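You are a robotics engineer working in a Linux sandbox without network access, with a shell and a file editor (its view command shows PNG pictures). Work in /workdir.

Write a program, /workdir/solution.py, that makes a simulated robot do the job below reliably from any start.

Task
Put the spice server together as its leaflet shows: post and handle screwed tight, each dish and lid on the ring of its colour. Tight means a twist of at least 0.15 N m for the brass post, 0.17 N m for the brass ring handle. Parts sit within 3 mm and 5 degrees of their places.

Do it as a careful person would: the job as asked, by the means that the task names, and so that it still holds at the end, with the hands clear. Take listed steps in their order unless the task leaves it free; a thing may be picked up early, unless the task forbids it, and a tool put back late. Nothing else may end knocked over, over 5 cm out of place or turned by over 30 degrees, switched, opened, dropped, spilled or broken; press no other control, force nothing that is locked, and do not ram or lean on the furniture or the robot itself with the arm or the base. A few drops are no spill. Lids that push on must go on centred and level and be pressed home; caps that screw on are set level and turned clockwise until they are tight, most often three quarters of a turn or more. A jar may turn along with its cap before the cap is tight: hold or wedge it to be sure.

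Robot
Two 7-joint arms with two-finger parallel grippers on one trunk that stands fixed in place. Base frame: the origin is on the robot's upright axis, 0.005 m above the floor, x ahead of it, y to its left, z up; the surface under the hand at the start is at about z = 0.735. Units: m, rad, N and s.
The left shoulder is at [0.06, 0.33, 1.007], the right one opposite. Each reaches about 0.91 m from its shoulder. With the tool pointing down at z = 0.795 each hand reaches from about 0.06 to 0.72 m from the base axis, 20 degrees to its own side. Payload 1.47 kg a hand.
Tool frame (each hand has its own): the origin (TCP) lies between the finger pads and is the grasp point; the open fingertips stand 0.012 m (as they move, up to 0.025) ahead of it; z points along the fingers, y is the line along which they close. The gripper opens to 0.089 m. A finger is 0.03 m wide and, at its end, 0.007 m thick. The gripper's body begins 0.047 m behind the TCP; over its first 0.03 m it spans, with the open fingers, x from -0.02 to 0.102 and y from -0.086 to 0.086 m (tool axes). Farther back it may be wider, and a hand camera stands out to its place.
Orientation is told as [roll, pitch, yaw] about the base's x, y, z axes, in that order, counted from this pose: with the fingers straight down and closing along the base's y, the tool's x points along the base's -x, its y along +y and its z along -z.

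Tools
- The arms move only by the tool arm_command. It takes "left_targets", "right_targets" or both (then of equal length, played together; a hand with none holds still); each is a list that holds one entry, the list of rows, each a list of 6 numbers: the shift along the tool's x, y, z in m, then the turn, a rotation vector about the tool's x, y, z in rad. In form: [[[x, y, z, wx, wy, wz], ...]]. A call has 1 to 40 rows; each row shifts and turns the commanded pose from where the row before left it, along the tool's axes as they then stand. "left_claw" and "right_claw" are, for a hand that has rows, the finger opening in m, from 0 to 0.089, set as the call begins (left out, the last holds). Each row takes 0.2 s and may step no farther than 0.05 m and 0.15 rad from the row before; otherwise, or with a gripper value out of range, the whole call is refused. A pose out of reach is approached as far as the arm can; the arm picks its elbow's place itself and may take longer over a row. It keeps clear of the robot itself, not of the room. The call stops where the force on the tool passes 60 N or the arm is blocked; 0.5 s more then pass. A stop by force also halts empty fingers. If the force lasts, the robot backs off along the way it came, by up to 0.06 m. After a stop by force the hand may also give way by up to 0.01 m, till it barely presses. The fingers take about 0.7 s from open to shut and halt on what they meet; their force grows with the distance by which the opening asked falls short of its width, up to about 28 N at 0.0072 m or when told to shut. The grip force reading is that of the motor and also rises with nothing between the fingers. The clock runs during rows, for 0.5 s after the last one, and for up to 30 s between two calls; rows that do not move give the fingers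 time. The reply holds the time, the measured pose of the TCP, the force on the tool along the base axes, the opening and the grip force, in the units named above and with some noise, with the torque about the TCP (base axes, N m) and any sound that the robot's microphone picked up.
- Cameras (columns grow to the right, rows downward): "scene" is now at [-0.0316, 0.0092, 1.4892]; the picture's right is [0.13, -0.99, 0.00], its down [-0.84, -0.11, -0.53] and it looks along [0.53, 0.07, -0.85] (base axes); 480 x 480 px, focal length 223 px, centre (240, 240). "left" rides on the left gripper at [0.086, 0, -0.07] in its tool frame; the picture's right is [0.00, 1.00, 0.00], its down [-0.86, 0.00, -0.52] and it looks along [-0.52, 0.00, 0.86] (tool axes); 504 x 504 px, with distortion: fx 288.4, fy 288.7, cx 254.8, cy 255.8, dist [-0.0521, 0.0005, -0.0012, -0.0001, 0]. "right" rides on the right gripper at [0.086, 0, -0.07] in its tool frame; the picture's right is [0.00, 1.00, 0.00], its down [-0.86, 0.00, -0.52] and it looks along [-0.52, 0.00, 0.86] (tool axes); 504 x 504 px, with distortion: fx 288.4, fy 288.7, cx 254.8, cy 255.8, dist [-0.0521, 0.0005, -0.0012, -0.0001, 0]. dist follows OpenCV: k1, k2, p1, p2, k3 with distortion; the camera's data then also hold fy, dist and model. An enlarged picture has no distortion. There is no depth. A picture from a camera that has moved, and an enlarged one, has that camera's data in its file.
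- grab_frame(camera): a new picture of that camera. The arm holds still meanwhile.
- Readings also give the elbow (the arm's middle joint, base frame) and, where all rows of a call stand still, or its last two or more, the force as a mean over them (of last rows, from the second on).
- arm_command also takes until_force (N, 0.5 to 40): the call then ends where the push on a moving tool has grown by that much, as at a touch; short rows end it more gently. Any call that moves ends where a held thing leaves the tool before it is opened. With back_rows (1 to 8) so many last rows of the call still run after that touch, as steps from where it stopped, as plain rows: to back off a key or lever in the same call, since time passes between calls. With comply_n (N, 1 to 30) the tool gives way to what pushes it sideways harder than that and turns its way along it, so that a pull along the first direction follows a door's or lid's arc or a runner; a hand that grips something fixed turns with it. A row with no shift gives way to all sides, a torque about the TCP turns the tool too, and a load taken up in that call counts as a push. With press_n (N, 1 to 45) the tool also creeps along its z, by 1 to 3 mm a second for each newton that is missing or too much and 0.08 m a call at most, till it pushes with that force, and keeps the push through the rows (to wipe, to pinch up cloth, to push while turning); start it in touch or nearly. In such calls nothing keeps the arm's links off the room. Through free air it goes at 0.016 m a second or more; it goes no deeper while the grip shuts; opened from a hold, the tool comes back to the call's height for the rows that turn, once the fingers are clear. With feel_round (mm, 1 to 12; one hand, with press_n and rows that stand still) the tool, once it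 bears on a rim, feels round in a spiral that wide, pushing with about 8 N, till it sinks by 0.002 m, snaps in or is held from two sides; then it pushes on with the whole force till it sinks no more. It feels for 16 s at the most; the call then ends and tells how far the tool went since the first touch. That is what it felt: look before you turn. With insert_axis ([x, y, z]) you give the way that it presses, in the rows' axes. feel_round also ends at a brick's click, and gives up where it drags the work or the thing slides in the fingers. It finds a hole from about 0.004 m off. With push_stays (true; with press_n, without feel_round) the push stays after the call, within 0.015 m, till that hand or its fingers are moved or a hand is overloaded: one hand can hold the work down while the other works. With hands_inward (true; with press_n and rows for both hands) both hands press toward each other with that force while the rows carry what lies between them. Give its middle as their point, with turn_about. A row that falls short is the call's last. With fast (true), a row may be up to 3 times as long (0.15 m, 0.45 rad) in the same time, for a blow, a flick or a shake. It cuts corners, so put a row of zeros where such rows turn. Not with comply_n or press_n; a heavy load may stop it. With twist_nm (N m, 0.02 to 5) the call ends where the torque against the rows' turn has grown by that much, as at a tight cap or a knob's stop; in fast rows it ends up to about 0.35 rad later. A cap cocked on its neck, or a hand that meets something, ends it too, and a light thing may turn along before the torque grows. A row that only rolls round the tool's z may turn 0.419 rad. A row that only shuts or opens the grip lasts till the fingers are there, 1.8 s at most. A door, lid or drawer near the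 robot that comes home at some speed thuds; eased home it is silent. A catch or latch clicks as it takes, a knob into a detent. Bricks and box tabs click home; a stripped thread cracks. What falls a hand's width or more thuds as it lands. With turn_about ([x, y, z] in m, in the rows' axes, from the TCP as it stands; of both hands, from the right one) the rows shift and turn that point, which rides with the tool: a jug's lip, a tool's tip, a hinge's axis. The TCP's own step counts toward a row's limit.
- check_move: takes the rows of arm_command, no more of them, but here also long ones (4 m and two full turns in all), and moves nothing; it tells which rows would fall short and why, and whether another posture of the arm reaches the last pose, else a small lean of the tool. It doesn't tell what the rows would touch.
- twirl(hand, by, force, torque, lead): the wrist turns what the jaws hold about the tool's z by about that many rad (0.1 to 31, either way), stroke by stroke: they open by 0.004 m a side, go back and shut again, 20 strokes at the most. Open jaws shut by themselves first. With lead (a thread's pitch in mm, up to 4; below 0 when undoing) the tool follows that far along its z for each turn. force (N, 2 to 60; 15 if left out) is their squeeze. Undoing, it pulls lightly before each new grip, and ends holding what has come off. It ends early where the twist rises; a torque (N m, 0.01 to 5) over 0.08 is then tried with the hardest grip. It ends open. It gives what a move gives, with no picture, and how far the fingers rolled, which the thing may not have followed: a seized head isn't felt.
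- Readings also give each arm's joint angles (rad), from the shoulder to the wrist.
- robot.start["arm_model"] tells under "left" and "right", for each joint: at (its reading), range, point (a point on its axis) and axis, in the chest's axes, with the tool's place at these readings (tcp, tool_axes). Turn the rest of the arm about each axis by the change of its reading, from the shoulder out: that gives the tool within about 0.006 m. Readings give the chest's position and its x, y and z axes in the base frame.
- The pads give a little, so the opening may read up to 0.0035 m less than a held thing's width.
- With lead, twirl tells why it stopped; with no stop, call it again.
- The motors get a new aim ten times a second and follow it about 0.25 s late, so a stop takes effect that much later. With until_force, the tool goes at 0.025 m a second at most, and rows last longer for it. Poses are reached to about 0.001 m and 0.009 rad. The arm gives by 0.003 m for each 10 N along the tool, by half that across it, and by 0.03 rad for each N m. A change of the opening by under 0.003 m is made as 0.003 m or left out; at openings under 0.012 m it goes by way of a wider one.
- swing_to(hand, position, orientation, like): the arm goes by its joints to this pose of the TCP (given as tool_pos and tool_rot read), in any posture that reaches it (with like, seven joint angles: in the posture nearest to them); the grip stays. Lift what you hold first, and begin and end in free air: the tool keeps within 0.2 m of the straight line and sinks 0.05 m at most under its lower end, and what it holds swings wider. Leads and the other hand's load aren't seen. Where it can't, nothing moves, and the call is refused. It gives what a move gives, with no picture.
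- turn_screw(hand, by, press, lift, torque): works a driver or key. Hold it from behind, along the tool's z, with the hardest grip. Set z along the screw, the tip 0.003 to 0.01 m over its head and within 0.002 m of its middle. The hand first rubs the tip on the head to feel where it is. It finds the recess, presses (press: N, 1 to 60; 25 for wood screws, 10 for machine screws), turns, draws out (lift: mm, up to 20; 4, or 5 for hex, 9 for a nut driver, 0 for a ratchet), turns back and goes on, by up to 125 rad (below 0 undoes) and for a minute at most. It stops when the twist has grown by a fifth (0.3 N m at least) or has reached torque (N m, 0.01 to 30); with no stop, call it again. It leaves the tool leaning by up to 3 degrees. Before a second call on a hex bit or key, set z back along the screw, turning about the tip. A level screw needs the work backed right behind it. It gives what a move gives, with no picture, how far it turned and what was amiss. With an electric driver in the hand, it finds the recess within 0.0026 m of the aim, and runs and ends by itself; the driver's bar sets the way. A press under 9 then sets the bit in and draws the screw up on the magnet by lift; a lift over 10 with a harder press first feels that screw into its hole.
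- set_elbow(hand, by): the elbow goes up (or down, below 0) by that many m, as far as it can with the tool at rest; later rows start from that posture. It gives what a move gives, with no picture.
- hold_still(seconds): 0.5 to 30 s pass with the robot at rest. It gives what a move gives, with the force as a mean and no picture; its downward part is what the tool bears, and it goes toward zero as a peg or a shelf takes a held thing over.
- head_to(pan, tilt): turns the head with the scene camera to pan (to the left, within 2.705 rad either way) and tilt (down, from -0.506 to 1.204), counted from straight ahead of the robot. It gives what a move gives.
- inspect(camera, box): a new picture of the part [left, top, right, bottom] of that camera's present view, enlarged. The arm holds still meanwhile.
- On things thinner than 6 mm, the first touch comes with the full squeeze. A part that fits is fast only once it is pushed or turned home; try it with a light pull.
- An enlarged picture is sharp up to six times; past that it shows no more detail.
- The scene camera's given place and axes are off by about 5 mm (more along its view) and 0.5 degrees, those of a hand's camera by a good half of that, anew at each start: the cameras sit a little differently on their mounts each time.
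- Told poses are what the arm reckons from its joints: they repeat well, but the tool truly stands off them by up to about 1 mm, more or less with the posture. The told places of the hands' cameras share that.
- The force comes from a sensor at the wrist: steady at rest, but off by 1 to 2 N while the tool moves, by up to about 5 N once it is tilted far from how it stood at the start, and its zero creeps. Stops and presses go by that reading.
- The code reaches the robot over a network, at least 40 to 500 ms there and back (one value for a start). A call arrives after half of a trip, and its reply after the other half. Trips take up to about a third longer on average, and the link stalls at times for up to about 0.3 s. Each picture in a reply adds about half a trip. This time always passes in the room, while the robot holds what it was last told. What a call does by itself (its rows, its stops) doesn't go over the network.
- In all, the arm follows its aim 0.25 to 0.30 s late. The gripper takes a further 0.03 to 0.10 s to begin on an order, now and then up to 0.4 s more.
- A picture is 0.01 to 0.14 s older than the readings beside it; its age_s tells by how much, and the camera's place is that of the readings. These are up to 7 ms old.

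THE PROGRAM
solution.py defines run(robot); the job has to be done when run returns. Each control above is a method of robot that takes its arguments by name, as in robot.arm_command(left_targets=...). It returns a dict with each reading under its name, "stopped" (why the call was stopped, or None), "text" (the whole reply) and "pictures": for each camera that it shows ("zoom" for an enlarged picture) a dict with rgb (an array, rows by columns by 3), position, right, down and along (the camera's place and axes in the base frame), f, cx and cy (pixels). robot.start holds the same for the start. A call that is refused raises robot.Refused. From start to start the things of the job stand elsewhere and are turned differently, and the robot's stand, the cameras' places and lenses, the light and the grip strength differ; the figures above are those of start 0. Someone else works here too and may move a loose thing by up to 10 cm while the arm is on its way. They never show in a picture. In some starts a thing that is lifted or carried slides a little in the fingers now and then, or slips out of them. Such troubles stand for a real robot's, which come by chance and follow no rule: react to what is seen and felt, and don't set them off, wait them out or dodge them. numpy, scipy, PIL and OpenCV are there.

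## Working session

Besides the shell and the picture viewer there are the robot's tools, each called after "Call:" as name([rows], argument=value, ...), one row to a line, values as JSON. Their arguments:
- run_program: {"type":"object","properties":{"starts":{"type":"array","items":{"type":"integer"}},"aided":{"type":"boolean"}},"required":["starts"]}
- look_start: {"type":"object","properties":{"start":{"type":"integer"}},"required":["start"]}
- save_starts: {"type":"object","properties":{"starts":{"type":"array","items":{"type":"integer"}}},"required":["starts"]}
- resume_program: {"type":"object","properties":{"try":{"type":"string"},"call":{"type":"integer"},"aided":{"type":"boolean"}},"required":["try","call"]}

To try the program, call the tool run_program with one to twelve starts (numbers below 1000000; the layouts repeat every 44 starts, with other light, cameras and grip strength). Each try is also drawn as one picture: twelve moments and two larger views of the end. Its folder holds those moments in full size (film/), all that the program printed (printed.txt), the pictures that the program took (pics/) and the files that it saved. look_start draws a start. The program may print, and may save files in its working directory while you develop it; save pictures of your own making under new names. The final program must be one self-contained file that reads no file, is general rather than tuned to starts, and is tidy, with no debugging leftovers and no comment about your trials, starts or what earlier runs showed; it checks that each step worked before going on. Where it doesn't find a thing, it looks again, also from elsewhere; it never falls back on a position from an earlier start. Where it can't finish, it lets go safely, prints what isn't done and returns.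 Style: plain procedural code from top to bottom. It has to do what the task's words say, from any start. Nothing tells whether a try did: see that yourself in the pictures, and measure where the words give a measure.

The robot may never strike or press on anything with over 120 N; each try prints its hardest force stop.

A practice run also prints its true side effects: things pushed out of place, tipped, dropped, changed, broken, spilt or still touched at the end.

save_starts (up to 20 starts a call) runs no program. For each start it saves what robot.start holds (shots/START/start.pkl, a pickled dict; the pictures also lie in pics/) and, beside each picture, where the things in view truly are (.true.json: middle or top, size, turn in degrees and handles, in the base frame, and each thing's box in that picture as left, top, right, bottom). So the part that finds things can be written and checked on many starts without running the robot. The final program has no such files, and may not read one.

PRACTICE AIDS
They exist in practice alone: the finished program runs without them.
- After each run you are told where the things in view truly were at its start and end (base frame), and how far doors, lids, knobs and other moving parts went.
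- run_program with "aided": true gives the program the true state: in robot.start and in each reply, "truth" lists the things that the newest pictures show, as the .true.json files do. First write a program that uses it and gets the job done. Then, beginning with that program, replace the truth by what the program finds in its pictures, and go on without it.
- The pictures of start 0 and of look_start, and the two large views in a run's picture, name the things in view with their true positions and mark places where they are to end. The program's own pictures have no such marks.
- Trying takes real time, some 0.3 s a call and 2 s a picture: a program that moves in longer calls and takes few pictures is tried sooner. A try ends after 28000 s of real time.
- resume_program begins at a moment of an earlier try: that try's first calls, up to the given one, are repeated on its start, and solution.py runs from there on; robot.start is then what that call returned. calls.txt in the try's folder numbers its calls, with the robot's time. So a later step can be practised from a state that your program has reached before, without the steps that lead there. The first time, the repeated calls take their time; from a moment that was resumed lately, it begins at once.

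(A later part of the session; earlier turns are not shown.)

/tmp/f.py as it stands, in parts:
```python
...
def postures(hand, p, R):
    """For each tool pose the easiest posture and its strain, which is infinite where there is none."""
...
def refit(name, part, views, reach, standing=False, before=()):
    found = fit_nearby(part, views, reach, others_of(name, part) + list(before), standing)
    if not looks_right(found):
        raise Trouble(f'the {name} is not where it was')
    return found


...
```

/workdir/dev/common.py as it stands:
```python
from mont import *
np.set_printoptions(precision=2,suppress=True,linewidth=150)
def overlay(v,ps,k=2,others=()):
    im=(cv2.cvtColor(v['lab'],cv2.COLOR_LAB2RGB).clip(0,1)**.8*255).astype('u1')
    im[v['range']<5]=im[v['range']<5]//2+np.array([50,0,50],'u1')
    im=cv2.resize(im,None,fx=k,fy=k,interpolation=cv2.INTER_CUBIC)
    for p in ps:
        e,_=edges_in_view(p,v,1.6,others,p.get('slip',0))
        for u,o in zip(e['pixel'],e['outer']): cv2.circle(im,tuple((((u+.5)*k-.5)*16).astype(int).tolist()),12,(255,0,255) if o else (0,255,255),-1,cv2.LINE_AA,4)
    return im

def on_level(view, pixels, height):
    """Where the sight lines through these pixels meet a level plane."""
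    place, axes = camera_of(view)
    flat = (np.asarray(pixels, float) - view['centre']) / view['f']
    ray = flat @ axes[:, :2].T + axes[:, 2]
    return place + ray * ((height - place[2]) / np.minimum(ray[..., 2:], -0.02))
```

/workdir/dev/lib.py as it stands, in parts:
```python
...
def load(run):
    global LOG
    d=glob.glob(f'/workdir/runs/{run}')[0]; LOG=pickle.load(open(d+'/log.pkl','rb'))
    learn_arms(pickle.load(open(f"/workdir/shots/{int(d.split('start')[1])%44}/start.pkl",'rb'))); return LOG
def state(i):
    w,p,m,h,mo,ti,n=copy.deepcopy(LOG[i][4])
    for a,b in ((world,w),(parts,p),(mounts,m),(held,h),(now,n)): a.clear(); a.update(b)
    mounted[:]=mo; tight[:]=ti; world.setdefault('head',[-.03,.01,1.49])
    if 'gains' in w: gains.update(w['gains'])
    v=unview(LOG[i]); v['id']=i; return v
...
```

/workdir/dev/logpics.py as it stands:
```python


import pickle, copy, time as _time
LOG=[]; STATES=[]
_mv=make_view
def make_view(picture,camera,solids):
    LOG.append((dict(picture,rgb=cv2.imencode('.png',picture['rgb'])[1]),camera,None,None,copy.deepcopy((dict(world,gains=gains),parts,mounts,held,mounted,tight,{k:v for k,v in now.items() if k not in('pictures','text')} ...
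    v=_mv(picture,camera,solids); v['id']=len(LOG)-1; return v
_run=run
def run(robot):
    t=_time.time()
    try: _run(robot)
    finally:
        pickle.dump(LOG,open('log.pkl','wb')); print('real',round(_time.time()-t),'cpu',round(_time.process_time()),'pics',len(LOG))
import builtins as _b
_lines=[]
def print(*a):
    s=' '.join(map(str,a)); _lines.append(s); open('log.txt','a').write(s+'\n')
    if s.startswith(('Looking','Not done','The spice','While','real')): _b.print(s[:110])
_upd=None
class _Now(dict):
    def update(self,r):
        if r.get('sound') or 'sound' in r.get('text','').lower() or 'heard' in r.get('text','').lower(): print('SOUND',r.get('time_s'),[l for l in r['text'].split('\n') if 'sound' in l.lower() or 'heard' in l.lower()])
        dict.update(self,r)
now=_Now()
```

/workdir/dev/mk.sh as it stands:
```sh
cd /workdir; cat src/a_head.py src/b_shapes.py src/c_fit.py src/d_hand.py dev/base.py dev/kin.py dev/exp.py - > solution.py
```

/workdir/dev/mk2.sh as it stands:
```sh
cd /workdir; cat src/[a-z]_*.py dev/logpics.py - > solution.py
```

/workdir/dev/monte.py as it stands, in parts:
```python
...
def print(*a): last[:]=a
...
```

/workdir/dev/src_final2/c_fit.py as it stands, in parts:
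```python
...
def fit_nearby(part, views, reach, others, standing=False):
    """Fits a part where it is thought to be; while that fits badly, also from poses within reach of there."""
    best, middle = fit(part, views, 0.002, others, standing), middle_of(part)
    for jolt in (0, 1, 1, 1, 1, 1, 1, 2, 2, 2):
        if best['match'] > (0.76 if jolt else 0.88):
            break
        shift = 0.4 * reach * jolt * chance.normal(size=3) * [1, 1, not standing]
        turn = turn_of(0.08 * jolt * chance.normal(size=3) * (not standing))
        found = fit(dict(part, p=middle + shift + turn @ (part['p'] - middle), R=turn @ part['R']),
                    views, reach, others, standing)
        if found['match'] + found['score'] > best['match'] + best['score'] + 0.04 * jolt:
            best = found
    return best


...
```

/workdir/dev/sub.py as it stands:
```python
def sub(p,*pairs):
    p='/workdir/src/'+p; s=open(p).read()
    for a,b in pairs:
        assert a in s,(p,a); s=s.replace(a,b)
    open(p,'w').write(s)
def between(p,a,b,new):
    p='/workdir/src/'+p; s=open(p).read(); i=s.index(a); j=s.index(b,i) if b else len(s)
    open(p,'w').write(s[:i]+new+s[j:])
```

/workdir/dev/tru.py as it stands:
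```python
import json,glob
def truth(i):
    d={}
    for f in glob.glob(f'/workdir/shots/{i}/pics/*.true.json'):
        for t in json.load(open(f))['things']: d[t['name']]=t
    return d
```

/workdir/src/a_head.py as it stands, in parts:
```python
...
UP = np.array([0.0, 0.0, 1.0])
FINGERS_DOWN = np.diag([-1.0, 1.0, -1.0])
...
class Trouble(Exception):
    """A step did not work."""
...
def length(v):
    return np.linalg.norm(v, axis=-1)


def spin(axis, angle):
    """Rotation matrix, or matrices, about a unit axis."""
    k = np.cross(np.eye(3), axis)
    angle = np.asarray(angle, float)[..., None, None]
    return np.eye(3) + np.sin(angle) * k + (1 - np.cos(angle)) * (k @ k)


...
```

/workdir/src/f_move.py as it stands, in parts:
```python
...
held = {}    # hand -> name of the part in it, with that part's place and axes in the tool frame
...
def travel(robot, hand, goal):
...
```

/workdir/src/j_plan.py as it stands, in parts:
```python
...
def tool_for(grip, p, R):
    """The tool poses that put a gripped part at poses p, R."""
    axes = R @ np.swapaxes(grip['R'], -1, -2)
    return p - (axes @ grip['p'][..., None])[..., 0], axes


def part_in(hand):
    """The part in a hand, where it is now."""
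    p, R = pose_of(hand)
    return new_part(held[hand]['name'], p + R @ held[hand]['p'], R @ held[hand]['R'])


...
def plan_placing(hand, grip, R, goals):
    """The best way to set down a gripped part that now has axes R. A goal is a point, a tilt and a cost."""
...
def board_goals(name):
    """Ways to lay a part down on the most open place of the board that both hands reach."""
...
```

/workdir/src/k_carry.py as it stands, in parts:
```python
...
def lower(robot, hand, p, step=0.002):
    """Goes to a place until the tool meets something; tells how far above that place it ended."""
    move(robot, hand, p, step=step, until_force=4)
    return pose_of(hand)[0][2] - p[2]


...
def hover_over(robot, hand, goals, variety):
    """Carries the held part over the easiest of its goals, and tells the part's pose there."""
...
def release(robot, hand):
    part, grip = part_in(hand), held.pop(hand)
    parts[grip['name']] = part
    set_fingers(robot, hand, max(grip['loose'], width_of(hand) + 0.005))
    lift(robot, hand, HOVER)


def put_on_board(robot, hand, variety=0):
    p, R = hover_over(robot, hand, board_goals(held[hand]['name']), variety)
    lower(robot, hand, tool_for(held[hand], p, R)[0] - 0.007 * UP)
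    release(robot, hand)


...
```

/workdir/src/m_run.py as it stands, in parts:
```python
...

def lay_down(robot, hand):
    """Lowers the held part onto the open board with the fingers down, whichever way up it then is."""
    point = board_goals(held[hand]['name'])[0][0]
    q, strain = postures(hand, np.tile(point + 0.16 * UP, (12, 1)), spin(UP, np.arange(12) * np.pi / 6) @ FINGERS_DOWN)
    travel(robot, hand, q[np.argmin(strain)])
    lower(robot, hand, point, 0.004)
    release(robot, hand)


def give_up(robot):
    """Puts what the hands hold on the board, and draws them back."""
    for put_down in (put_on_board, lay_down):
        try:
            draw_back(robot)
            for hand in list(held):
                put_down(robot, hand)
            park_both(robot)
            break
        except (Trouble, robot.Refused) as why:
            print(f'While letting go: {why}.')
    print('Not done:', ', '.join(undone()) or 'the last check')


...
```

```bash
cd /workdir && cat > /tmp/e.py <<'E'
exec(open('dev/sub.py').read())
sub('c_fit.py',("""        if found['match'] + found['score'] > best['match'] + best['score'] + 0.04 * jolt:
""","""        doubt = 0.04 * jolt + 10 * length(found['p'] - best['p']) / max(found['seen'], 0.1)
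        if found['match'] + found['score'] > best['match'] + best['score'] + doubt:
"""))
sub('k_carry.py',('''def put_on_board(robot, hand, variety=0):
    p, R = hover_over(robot, hand, board_goals(held[hand]['name']), variety)
    lower(robot, hand, tool_for(held[hand], p, R)[0] - 0.007 * UP)
    release(robot, hand)
''','''def lay_down(robot, hand):
    """Lowers the held part onto the open board with the fingers down, whichever way up it then is."""
    point = board_goals(held[hand]['name'])[0][0]
    q, strain = postures(hand, np.tile(point + 0.16 * UP, (12, 1)), spin(UP, np.arange(12) * np.pi / 6) @ FINGERS_DOWN)
    if not np.isfinite(strain.min()):
        raise Trouble('the open board is out of reach')
    travel(robot, hand, q[np.argmin(strain)])
    lower(robot, hand, point, 0.004)
    release(robot, hand)


def put_on_board(robot, hand, variety=0):
    """Sets the held part on the open board the way it rests, if the grip allows that."""
    goals = board_goals(held[hand]['name'])
    if not np.isfinite(plan_placing(hand, held[hand], part_in(hand)['R'], goals)[1].min()):
        lay_down(robot, hand)
        return
    p, R = hover_over(robot, hand, goals, variety)
    lower(robot, hand, tool_for(held[hand], p, R)[0] - 0.007 * UP)
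    release(robot, hand)
'''))
between('m_run.py','def lay_down(robot, hand):','def give_up(robot):','')
E
cat dev/sub.py; python3 /tmp/e.py; sed -n 20,60p src/m_run.py
```

```text
def sub(p,*pairs):
    p='/workdir/src/'+p; s=open(p).read()
    for a,b in pairs:
        assert a in s,(p,a); s=s.replace(a,b)
    open(p,'w').write(s)
def between(p,a,b,new):
    p='/workdir/src/'+p; s=open(p).read(); i=s.index(a); j=s.index(b,i) if b else len(s)
    open(p,'w').write(s[:i]+new+s[j:])
    """Of the parts in the leaflet's first unfinished step the one in hand, else the one that has been tried least."""
    kind = undone()[0].split()[-1]
    return min((name for name in undone() if name.endswith(kind)),
               key=lambda name: (name not in names_held(), attempts.count(name)))


def work_on(robot, name, variety):
    for hand in list(held):
        if held[hand]['name'] != name or held[hand].get('retried'):
            put_on_board(robot, hand, variety)
            return
        held[hand]['retried'] = True
        put_in_seat(robot, hand, variety)
    if name not in mounted:
        mount_part(robot, name, variety)
    if name in mounted and name in THREADS:
        screw_tight(robot, name)


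def give_up(robot):
    """Puts what the hands hold on the board, and draws them back."""
    for put_down in (put_on_board, lay_down):
        try:
            draw_back(robot)
            for hand in list(held):
                put_down(robot, hand)
            park_both(robot)
            break
        except (Trouble, robot.Refused) as why:
            print(f'While letting go: {why}.')
    print('Not done:', ', '.join(undone()) or 'the last check')


def run(robot):
    now.update(robot.start)
    learn_arms(robot.start)
    world.update(level=TABLE_MIDDLE[2], mm=0.001, calibrated=False, surveyed=False,
                 head=robot.start['pictures']['scene']['position'])
    attempts, name = [], None
    while attempts.count(None) < MOST_ATTEMPTS:
        doubted, name = name if attempts.count(name) > 1 else None, None
```

```bash
cd /workdir && cat src/l_screw.py; for d in runs/046*; do echo "== $d"; grep -E "plan|Looking|REFUSED|ELSEWHERE" $d/log.txt | cut -c1-90 | tr -s ' ' | tr '\n' ';' | sed 's/ plan//g; s/yellow /y/g; s/green /g/g; s/blue /b/g; s/left/L/g; s/right/R/g' | cut -c1-700; echo; done
```

```text
# ---------------------------------------------------------------- screwing

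QUARTER = np.pi / 2
TURNING_GRIPS = {'post': (83, 25.6), 'handle': (33, 38.2)}    # height and greatest width in mm
SNUG = 0.07    # N m; from this twist on the strokes are slow


def turning_pose(name, start, angle):
    """The tool's pose, with the fingers round a screwed part, at an angle clockwise from its start axes."""
    height, width = TURNING_GRIPS[name]
    R = spin(-UP, angle) @ start
    return parts[name]['p'] + height * world['mm'] * UP - (fingertip(width * world['mm']) - 0.010) * R[..., 2], R


def plan_strokes(name):
    """The hand, its start axes, the angles and the hover postures for a stroke round a part.

    Where its reach is short the hand leans, and makes short strokes.
    """
    lead = THREADS[name][0] * world['mm'] / (2 * np.pi)
    job = dict(name=name, lead=lead, to_go=(parts[name]['p'] - seat_of(name)[0])[2] / lead,
               open=TURNING_GRIPS[name][1] * world['mm'] + 0.02)
    least = np.inf
    for lean, hand in product((0, 0.15, 0.3, 0.45, 0.6, 0.8), HANDS):
        away = heading(bearing(parts[name]['p'] - arms[hand]['point'][0]))
        rolls = (0, np.pi) if lean else np.arange(24) * np.pi / 12
        p, R = turning_pose(name, np.array([aimed(np.sin(lean) * away - np.cos(lean) * UP, roll) for roll in rolls]), 0)
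        middles, strain = postures(hand, p + 0.045 * UP, R)
        k = np.argmin(strain + abs(middles[:, 6]))
        angles = np.linspace(-1, 1, 41) * (1.15 if lean else 2.45)
        p, R = turning_pose(name, R[k], angles)
        high, miss = inverse(hand, middles[k] + np.outer(angles, np.eye(7)[6]) * roll_sense(hand), p + 0.045 * UP, R)
        cost = strain[k] + 3 * max(0, 1.25 - high[:, 3].min()) + 2 * lean + 5 * (lean > 0)
        if (cost < least and miss.max() < 3e-4 and high[:, 3].min() > LEAST_BEND
                and clearance(hand, carried(hand_balls(job['open']), p, R), ['post', name]).min() > 0.012
                and clearance(hand, arm_balls(hand, high)).min() > 0.02):
            least = cost
            job.update(hand=hand, start=R[0], angles=angles - angles[0], hovers=high)
    if 'hand' not in job:
        raise Trouble(f'the {name} is too far away to be turned')
    return job


def pin_stand(robot, job):
    """Presses the free hand's shut fingers onto the stand's rim, clear of the strokes; tells whether there was room."""
    other, hand = job['hand'], other_hand(job['hand'])
    swept = np.hstack([carried(hand_balls(job['open']), *forward(other, job['hovers'])[:2]),
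                       arm_balls(other, job['hovers'])])
    swept = swept[swept[..., 3] > 0] - [0, 0, 0.045, 0]
    poses = [(heading(toward), aimed(-np.sin(tilt) * heading(toward + askew) - np.cos(tilt) * UP, roll))
             for toward, askew, tilt, roll in product(np.arange(24) * np.pi / 12, (-0.5, 0, 0.5), (0.65, 0.8, 0.95),
                                                      (-QUARTER, QUARTER))]
    outward, R = map(np.array, zip(*poses))
    p = parts['stand']['p'] + (85 * outward + 25 * UP) * world['mm'] - fingertip(0) * R[:, :, 2]
    q, strain = postures(hand, p + 0.04 * UP, R)
    balls = np.hstack([carried(hand_balls(0), p, R), arm_balls(hand, q)])
    room = np.minimum(clearance(hand, balls, ['stand']), 0.5 * apart(balls, swept))
    cost = np.where(room > 0.011, strain - 100 * np.minimum(room, 0.022), np.inf)
    k = np.argmin(cost)
    print('  pin', hand, cost[k], room[k], np.round(R[k, :, 2], 2), np.round(outward[k], 2))
    if not np.isfinite(cost[k]):
        return False
    set_fingers(robot, hand, 0)
    travel(robot, hand, q[k])
    if not 0.001 < lower(robot, hand, p[k] - 0.007 * UP, 0.003) < 0.02:
        raise Trouble("the fingers did not meet the stand's rim")
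    down = unit(-UP - 0.25 * heading(bearing(p[k] - arms[hand]['point'][0])))    # a loaded arm shoves outward
    command(robot, hand, np.zeros((8, 6)), press_n=11, insert_axis=(down @ R[k]).tolist(), push_stays=True)
    print('  pinned', np.round((pose_of(hand)[0] - p[k]) * 1e3, 1), now[hand + '_contact_force'], now['stopped'])
    return True


def grip_angle(job):
    """The least angle at which the pads lie flat on the part; if that leaves no stroke, on the ring's edges."""
    angle = bearing(job['start'][:, 1]) - bearing(parts[job['name']]['R'][:, 1])
    angle %= np.pi if job['name'] == 'handle' else np.pi / 6
    return angle - QUARTER * (angle > job['angles'][-1] - 0.6)


def take_hold(robot, job):
    """Brings the open fingers round a part on its stud."""
    name, hand = job['name'], job['hand']
    set_fingers(robot, hand, job['open'])
    travel(robot, hand, job['hovers'][np.argmin(abs(job['angles'] - QUARTER))])
    settle(robot)
    parts[name] = refit(name, parts[name], [close_up(robot, hand, parts[name])], 0.005)
    p, R = turning_pose(name, job['start'], grip_angle(job))
    move_freely(robot, hand, p + 0.042 * UP, R, 0.005)
    if lower(robot, hand, p, 0.004) > 0.003:
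        raise Trouble(f'the hand met something over the {name}')


def angle_reached(job):
    """How far the tool has turned clockwise from its start axes."""
    middle = job['angles'].mean()
    return middle - bearing(spin(UP, middle) @ pose_of(job['hand'])[1] @ job['start'][0])


def turn_round(robot, job, by, pace, **options):
    """Turns the tool round a part's axis, clockwise along its thread; tells whether the twist stopped it."""
    name, hand = job['name'], job['hand']
    p, R = turning_pose(name, job['start'], angle_reached(job))
    count = int(np.clip(np.ceil(abs(by) / pace), 1, 40))
    step, arm = by / count, p - parts[name]['p']
    shift = spin(-UP, step) @ arm - arm - max(step, 0) * job['lead'] * UP
    stop = command(robot, hand, [[*shift @ R, *(-step * UP) @ R]] * count, **options)
    print('     turn', round(by, 2), options, stop, np.round(now[hand + '_wrist_torque'], 3), np.round(now[hand + '_contact_force'], 1), width_of(hand), np.round(pose_of(hand)[0] * 1e3, 1), joints_of(hand)[6], np.round(now[other_hand(hand) + '_contact_force'], 1))
    if stop and 'torque' not in stop:
        raise Trouble(f'a turn round the {name} ended early: {stop}')
    return bool(stop)


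def stroke(robot, job, slowly, **press):
    """Turns the open hand back, grips the part, turns it and lets go; tells the twist that the part bore."""
    name, hand, wanted = job['name'], job['hand'], THREADS[job['name']][1]
    angle = grip_angle(job)
    if abs(angle - angle_reached(job)) > 0.3:
        turn_round(robot, job, angle - angle_reached(job), 0.145)
    move_freely(robot, hand, *turning_pose(name, job['start'], angle), 0.003)
    idle = twist_of(hand)
    set_fingers(robot, hand, 0)
    if width_of(hand) < 0.002:
        raise Trouble(f'the {name} is not between the fingers')
    if slowly:
        stopped = turn_round(robot, job, 0.6, 0.015, twist_nm=wanted, **press)
        for _ in range(6 * stopped):    # the wrist unwinds at a stop, so it is wound up again for a steady reading
            turn_round(robot, job, 0.006, 0.01, **press)
            if twist_of(hand) - idle >= wanted:
                break
    else:
        move_freely(robot, hand, pose_of(hand)[0] - 0.001 * UP)    # a light push, lest the stand be lifted
        stopped = turn_round(robot, job, job['angles'][-1] - angle, 0.14, twist_nm=SNUG)
    twist, gone = max(twist_of(hand) - idle, SNUG * stopped), angle_reached(job) - angle
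    set_fingers(robot, hand, job['open'])
    sink = np.clip(job['to_go'], 0, abs(gone)) * job['lead']
    parts[name].update(p=parts[name]['p'] - sink * UP, R=spin(-UP, gone) @ parts[name]['R'])
    job['to_go'] -= max(gone, 1.5 * (slowly or stopped))
    print('    turned', round(job['to_go'], 2), round(gone, 3), round(twist, 2))
    return twist


def look_at_screwed(robot, name):
    """Lifts the hands off, and measures how high the part stands over its seat."""
    for hand in upper_first():
        if length(pose_of(hand)[0] - parts['stand']['p']) < 0.2:
            lift(robot, hand, 0.045)
    park_both(robot)
    settle(robot)
    views, axes = stand_views(robot), parts[name]['R']
    locate_stand(robot, views, 0.01)
    parts[name] = refit(name, dict(parts[name], R=axes), tied(views, parts['stand']), 0.005)
    print('   screwed', np.round((parts[name]['p'] - seat_of(name)[0]) * 1e3, 1))
    if not in_place(name):
        raise Trouble(f'the {name} is not on its thread')
    return (parts[name]['p'] - seat_of(name)[0])[2]


def screw_tight(robot, name):
    """Runs a part down its thread, then turns it until it bears more than the twist asked for.

    For that the other hand keeps the stand from turning along; where it has no room, the strokes press down.
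    Where the pads slip round the post first, the rest of its twist reaches it through the handle.
    """
    park_both(robot)
    job, twist = plan_strokes(name), 0
    print('  strokes', job['hand'], job['angles'][-1], np.arccos(-job['start'][2, 2]), job['to_go'])
    if job['to_go'] > 9:
        take_hold(robot, job)
        while job['to_go'] > 9 and twist < SNUG:
            twist = stroke(robot, job, False)
        look_at_screwed(robot, name)
    elif job['to_go'] < 4:
        twist = SNUG
    press = {} if pin_stand(robot, job) else dict(press_n=14)
    take_hold(robot, job)
    while twist < THREADS[name][1] and job['to_go'] > (-12 if name == 'post' else -22):
        twist = stroke(robot, job, twist >= SNUG, **press)
    if look_at_screwed(robot, name) > 0.0018 or (name == 'handle' and twist < THREADS[name][1]):
        raise Trouble(f'the {name} does not get tight')
    tight.append(name)


== runs/046_start3523
 post L 1.51 -65.0 (24, 38); post None -1.49 None None;REFUSED L [ 0.05 0.92 0.01 1.03 0.3 1.53 -2.43] [0.07 0.86 0. 1.24 1.18 1.35 1.; handle L 3.2 78.0 (35, 49); handle None 0.2 None None; ydish R 1.39 -39.0 (54, 68); ydish None -1.61 None None; gdish L 0.61 13.0 (54, 68); gdish None -2.39 None None; bdish L 1.83 -26.0 (54, 68); bdish None -1.17 None None; ylid R 0.35 -26.0 (16, 30); ylid None -2.65 None None; glid R 0.11 13.0 (16, 30); glid None -2.89 None None; blid L 2.49 -52.0 (16, 30); blid None -0.51 None None;REFUSED L [ 0.83 1. -0.38 1.07 -0.24 0.28 -2.44] [ 0.5 0.8 -0.26 1.15 0.39 0;REFUSED L [ 0.63 0.84 -0.49 1.14 0.6 0.81 -0.57] [ 0.12 0.69 -0.01 1.39 1.08 0;ELSEWHERE L [ 0.39 0

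== runs/046_start3545
 post L 0.85 -52.0 (12, 26); post None -2.15 None None; handle None inf None None; handle L 2.73 -39.0 (47, 61); handle L 6.06 91.0 (36, 50); ydish L 0.51 13.0 (55, 69); ydish None -2.49 None None; gdish L 0.64 -13.0 (55, 69); gdish None -2.36 None None; bdish L 0.59 13.0 (55, 69); bdish None -2.41 None None; ylid L 0.1 0.0 (16, 30); ylid None -2.9 None None; glid R 0.11 0.0 (16, 30); glid None -2.89 None None; blid L 0.43 -26.0 (16, 30); blid None -2.57 None None;

== runs/046_start4400
 post L 1.82 -52.0 (14, 28); post None -1.18 None None; handle R 6.01 -39.0 (26, 40); handle L 1.8 -65.0 (26, 40);Looking again: a swing ended early: stopped (L hand): the held thing L the tool; the; handle R 3.58 -65.0 (41, 55); ydish R 0.38 -13.0 (63, 77); ydish None -2.62 None None; gdish L 0.52 13.0 (63, 77); gdish None -2.48 None None; bdish L 0.38 -13.0 (63, 77); bdish None -2.62 None None; ylid R 0.19 -13.0 (19, 33); ylid None -2.81 None None; glid R 0.07 0.0 (19, 33); glid None -2.93 None None; blid L 0.43 -26.0 (19, 33); blid None -2.57 None None;

== runs/046_start4402
 post L 1.19 -52.0 (13, 27); post None -1.81 None None; handle L 2.5 -65.0 (38, 52); handle None -0.5 None None; ydish L 0.57 -13.0 (58, 72); ydish None -2.43 None None; gdish L 0.69 -13.0 (58, 72); gdish None -2.31 None None; bdish L 0.51 -13.0 (58, 72); bdish None -2.49 None None; ylid R 0.11 0.0 (17, 31); ylid None -2.89 None None; glid L 0.07 0.0 (17, 31); glid None -2.93 None None; blid L 0.39 -26.0 (17, 31); blid None -2.61 None None;

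== runs/046_start4403
 post L 1.49 -65.0 (24, 38); post None -1.51 None None;REFUSED L [ 0.03 0.9 0.03 1.04 0.29 1.52 -2.43] [-0.22 0.93 0.5 1.24 0.81 1; handle L 5.1 91.0 (35, 49); handle L 1.75 -91.0 (22, 36); handle R 5.78 91.0 (35, 49); ydish R 1.39 -39.0 (54, 68); ydish None -1.61 None None; gdish L 0.61 13.0 (54, 68); gdish None -2.39 None None; bdish L 1.84 -26.0 (54, 68); bdish None -1.16 None None; ylid R 0.35 -26.0 (16, 30); ylid None -2.65 None None; glid R 0.11 13.0 (16, 30); glid None -2.89 None None; blid L 2.48 -52.0 (16, 30); blid None -0.52 None None;REFUSED L [ 0.85 1. -0.41 1.08 -0.21 0.27 -2.46] [ 0.51 0.8 -0.28 1.16 0.4 0;REFUSED L [ 0.65 0.84 -0.52 1.14 0.64 0.82 -0.58] [ 0.12 0.69 -0.01 1.3

== runs/046_start4407
 post R 1.22 -65.0 (25, 39); post None -1.78 None None; handle None inf None None; handle L 2.06 -104.0 (24, 38); handle R 3.38 -65.0 (38, 52); ydish L 0.55 -13.0 (58, 72); ydish None -2.45 None None; gdish L 8.79 -52.0 (58, 72); gdish L 2.35 78.0 (58, 72); bdish L 0.57 -13.0 (58, 72); bdish None -2.43 None None; gdish R 1.14 -13.0 (58, 72); ylid L 0.04 0.0 (17, 31); ylid None -2.96 None None; glid R 0.25 13.0 (17, 31); glid None -2.75 None None; blid R 0.08 13.0 (17, 31); blid None -2.92 None None;

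== runs/046_start4415
 post L 1.52 78.0 (26, 40); post None -1.48 None None;REFUSED L [ 0.18 -0.25 -0. 2.7 0.06 0.78 0.46] [-0.07 0.7 0. 1.6 1.06 1; handle None inf None None; handle R 1.72 -91.0 (24, 38); handle L 5.13 91.0 (39, 53); ydish L 0.25 -13.0 (59, 73); ydish None -2.75 None None; gdish L 0.61 -13.0 (59, 73); gdish None -2.39 None None; bdish L 0.51 -13.0 (59, 73); bdish None -2.49 None None; ylid L 0.12 13.0 (18, 32); ylid None -2.88 None None; glid L 0.13 0.0 (18, 32); glid None -2.87 None None; blid R 0.17 13.0 (18, 32); blid None -2.83 None None;

== runs/046_start4416
 post R 0.96 -65.0 (27, 41); post None -2.04 None None; handle R 4.23 -39.0 (25, 39); handle None 1.23 None None;Looking again: the handle can't be set down from this grip.;Looking again: the handle can't be set down from this grip.; handle R 4.34 -78.0 (40, 54); handle None 1.34 None None; ydish L 0.38 13.0 (61, 75); ydish None -2.62 None None; gdish L 0.81 13.0 (61, 75); gdish None -2.19 None None; bdish L 0.46 -13.0 (61, 75); bdish None -2.54 None None; ylid R 0.86 -39.0 (19, 33); ylid None -2.14 None None; glid L 0.05 0.0 (19, 33); glid None -2.95 None None; blid R 0.08 13.0 (19, 33); blid None -2.92 None None;

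== runs/046_start4420
 post L 0.91 -52.0 (13, 27); post None -2.09 None None; handle None inf None None; handle L 2.83 -104.0 (25, 39);Looking again: the handle can't be set down from this grip.;REFUSED L [ 0.64 0.22 0.02 2.15 -0.27 0.73 0.48] [-0.19 -0.89 -0. 2.4 0.3 1;Looking again: the handle can't be set down from this grip.;Looking again: the handle can't be set down from this grip.;Looking again: the handle can't be set down from this grip.;Looking again: the handle can't be set down from this grip.;Looking again: the handle can't be set down from this grip.;Looking again: the handle can't be set down from this grip.;Looking again: the handle can't be set down from this grip.;Looking again: the handle can't

== runs/046_start4425
 post L 0.86 -52.0 (12, 26); post None -2.14 None None; handle None inf None None; handle L 3.51 -39.0 (47, 61); handle L 3.48 65.0 (36, 50); ydish L 0.4 -13.0 (55, 69); ydish None -2.6 None None; gdish L 0.51 0.0 (55, 69); gdish None -2.49 None None; bdish L 0.59 13.0 (55, 69); bdish None -2.41 None None; ylid L 0.09 0.0 (17, 31); ylid None -2.91 None None; glid R 0.09 0.0 (17, 31); glid None -2.91 None None; blid L 0.45 -26.0 (17, 31); blid None -2.55 None None;

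== runs/046_start4429
 post L 3.45 78.0 (13, 27); post None 0.45 None None;REFUSED L [-0.64 -0.42 0.02 2.92 0.56 0.7 2.06] [-0.71 0.43 0.5 2.28 1.1 1;ELSEWHERE L [-0.32 0.39 0.09 2.26 1.19 1.49 -2.65] [-0.71 0.43 0.5 2.28 1.1 ; handle None inf None None; handle R 6.35 -104.0 (25, 30); handle R 6.04 91.0 (39, 53); ydish L 0.62 -13.0 (59, 73); ydish None -2.38 None None; gdish L 0.43 -13.0 (59, 73); gdish None -2.57 None None; bdish L 0.78 -26.0 (59, 73); bdish None -2.22 None None; ylid L 0.07 0.0 (18, 32); ylid None -2.93 None None; glid L 0.07 0.0 (18, 32); glid None -2.93 None None; blid R 0.17 -13.0 (18, 32); blid None -2.83 None None;

== runs/046_start4443
 post L 1.14 -52.0 (13, 27); post None -1.86 None None; handle None inf None None; handle L 2.43 -104.0 (24, 38); handle R 3.93 -52.0 (38, 52); ydish L 2.33 -13.0 (58, 72); ydish None -0.67 None None; gdish L 0.48 -13.0 (58, 72); gdish None -2.52 None None; bdish L 1.42 -39.0 (58, 72); bdish None -1.58 None None;REFUSED L [-0.32 0.88 0.06 1.18 0.49 1.03 -2.12] [0.02 0.73 0. 1.39 0.77 1.12 1.; ylid R 0.7 -26.0 (18, 32); ylid None -2.3 None None; glid R 0.16 13.0 (18, 32); glid None -2.84 None None; blid L 0.77 -39.0 (18, 32); blid None -2.23 None None;
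```

```bash
cd /workdir && sh dev/mk2.sh </dev/null; cat > /tmp/t.py <<'E'
exec(open('/workdir/dev/lib.py').read())
np.set_printoptions(precision=1,suppress=True,linewidth=200)
import re
want=[]
for l in open('/tmp/inhand.txt'):
    m=re.match(r'(\S+)\s+refit ([a-z ]+) ([\d.]+) ([\d.]+) ([\d.]+) ([\d.]+) \[(.*)\] ([\d.]+) (\d+)',l)
    if np.linalg.norm(np.array(m[7].split(),float))>3.5: want.append((m[1],int(m[9]),l.strip()))
for run,i,l in want:
    load(run); v=state(i); h=list(held)[0]; print(l)
    for _ in range(3):
        try: refit(held[h]['name'],part_in(h),[v],0.008)
        except Trouble as e: print(e)
E
python3 /tmp/t.py
```

```text
044_start3081     refit green dish 0.98 0.74 0.9 0.63 [-2.4  0.1 -3.8] 1.5 134
    refit green dish 0.98 0.74 0.9 0.63 [-2.4  0.1 -3.8] 1.5 134
    refit green dish 0.98 0.74 0.9 0.63 [-2.4  0.1 -3.8] 1.5 134
    refit green dish 0.98 0.74 0.9 0.63 [-2.4  0.1 -3.8] 1.5 134
044_start3087     refit blue dish 0.87 0.85 0.83 0.73 [ -0.1  -1.  -11. ] 0.9 193
    refit blue dish 0.91 0.68 0.79 0.73 [  0.1  -1.2 -12. ] 3.9 193
    refit blue dish 0.87 0.86 0.83 0.73 [ -0.1  -1.  -11. ] 1.8 193
    refit blue dish 0.87 0.84 0.83 0.73 [ -0.1  -1.  -11. ] 4.3 193
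045_start3527     refit green dish 0.87 0.72 0.91 0.7 [-1.6  1.  -4.1] 3.6 134
    refit green dish 0.75 0.82 0.94 0.65 [-0.6  0.8 -1.9] 0.4 134
    refit green dish 0.75 0.82 0.94 0.65 [-0.6  0.8 -1.9] 0.4 134
    refit green dish 0.75 0.82 0.94 0.65 [-0.6  0.8 -1.9] 0.4 134
045_start3547     refit green lid 0.97 0.85 0.87 0.52 [-0.1 -0.4 -8.3] 1.0 180
    refit green lid 0.97 0.85 0.87 0.52 [-0.1 -0.4 -8.3] 1.0 180
    refit green lid 0.97 0.85 0.87 0.52 [-0.1 -0.4 -8.3] 1.0 180
    refit green lid 0.97 0.85 0.87 0.52 [-0.1 -0.4 -8.3] 1.0 180
045_start3555     refit green dish 0.81 0.51 0.93 0.67 [ 0.9 -3.2 -2.9] 1.5 125
    refit green dish 0.81 0.51 0.93 0.67 [ 0.9 -3.2 -2.9] 1.5 125
    refit green dish 0.81 0.51 0.93 0.67 [ 0.9 -3.2 -2.9] 1.5 125
    refit green dish 0.81 0.51 0.93 0.67 [ 0.9 -3.2 -2.9] 1.5 125
046_start4420     refit handle 0.81 0.81 1.0 0.37 [ 9.7 -5.  14. ] 15.6 78
    refit handle 0.63 0.74 0.89 0.38 [-0.9 -0.1 -1.3] 11.5 78
    refit handle 0.63 0.74 0.89 0.38 [-0.9 -0.1 -1.3] 11.5 78
    refit handle 0.63 0.74 0.89 0.38 [-0.9 -0.1 -1.3] 11.5 78
046_start4429     refit post 0.88 0.87 0.98 0.46 [ 2.5 -2.3 -1.7] 0.7 43
    refit post 0.88 0.87 0.98 0.46 [ 2.5 -2.3 -1.7] 0.7 43
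    refit post 0.88 0.87 0.98 0.46 [ 2.5 -2.3 -1.7] 0.7 43
    refit post 0.88 0.87 0.98 0.46 [ 2.5 -2.3 -1.7] 0.7 43
```

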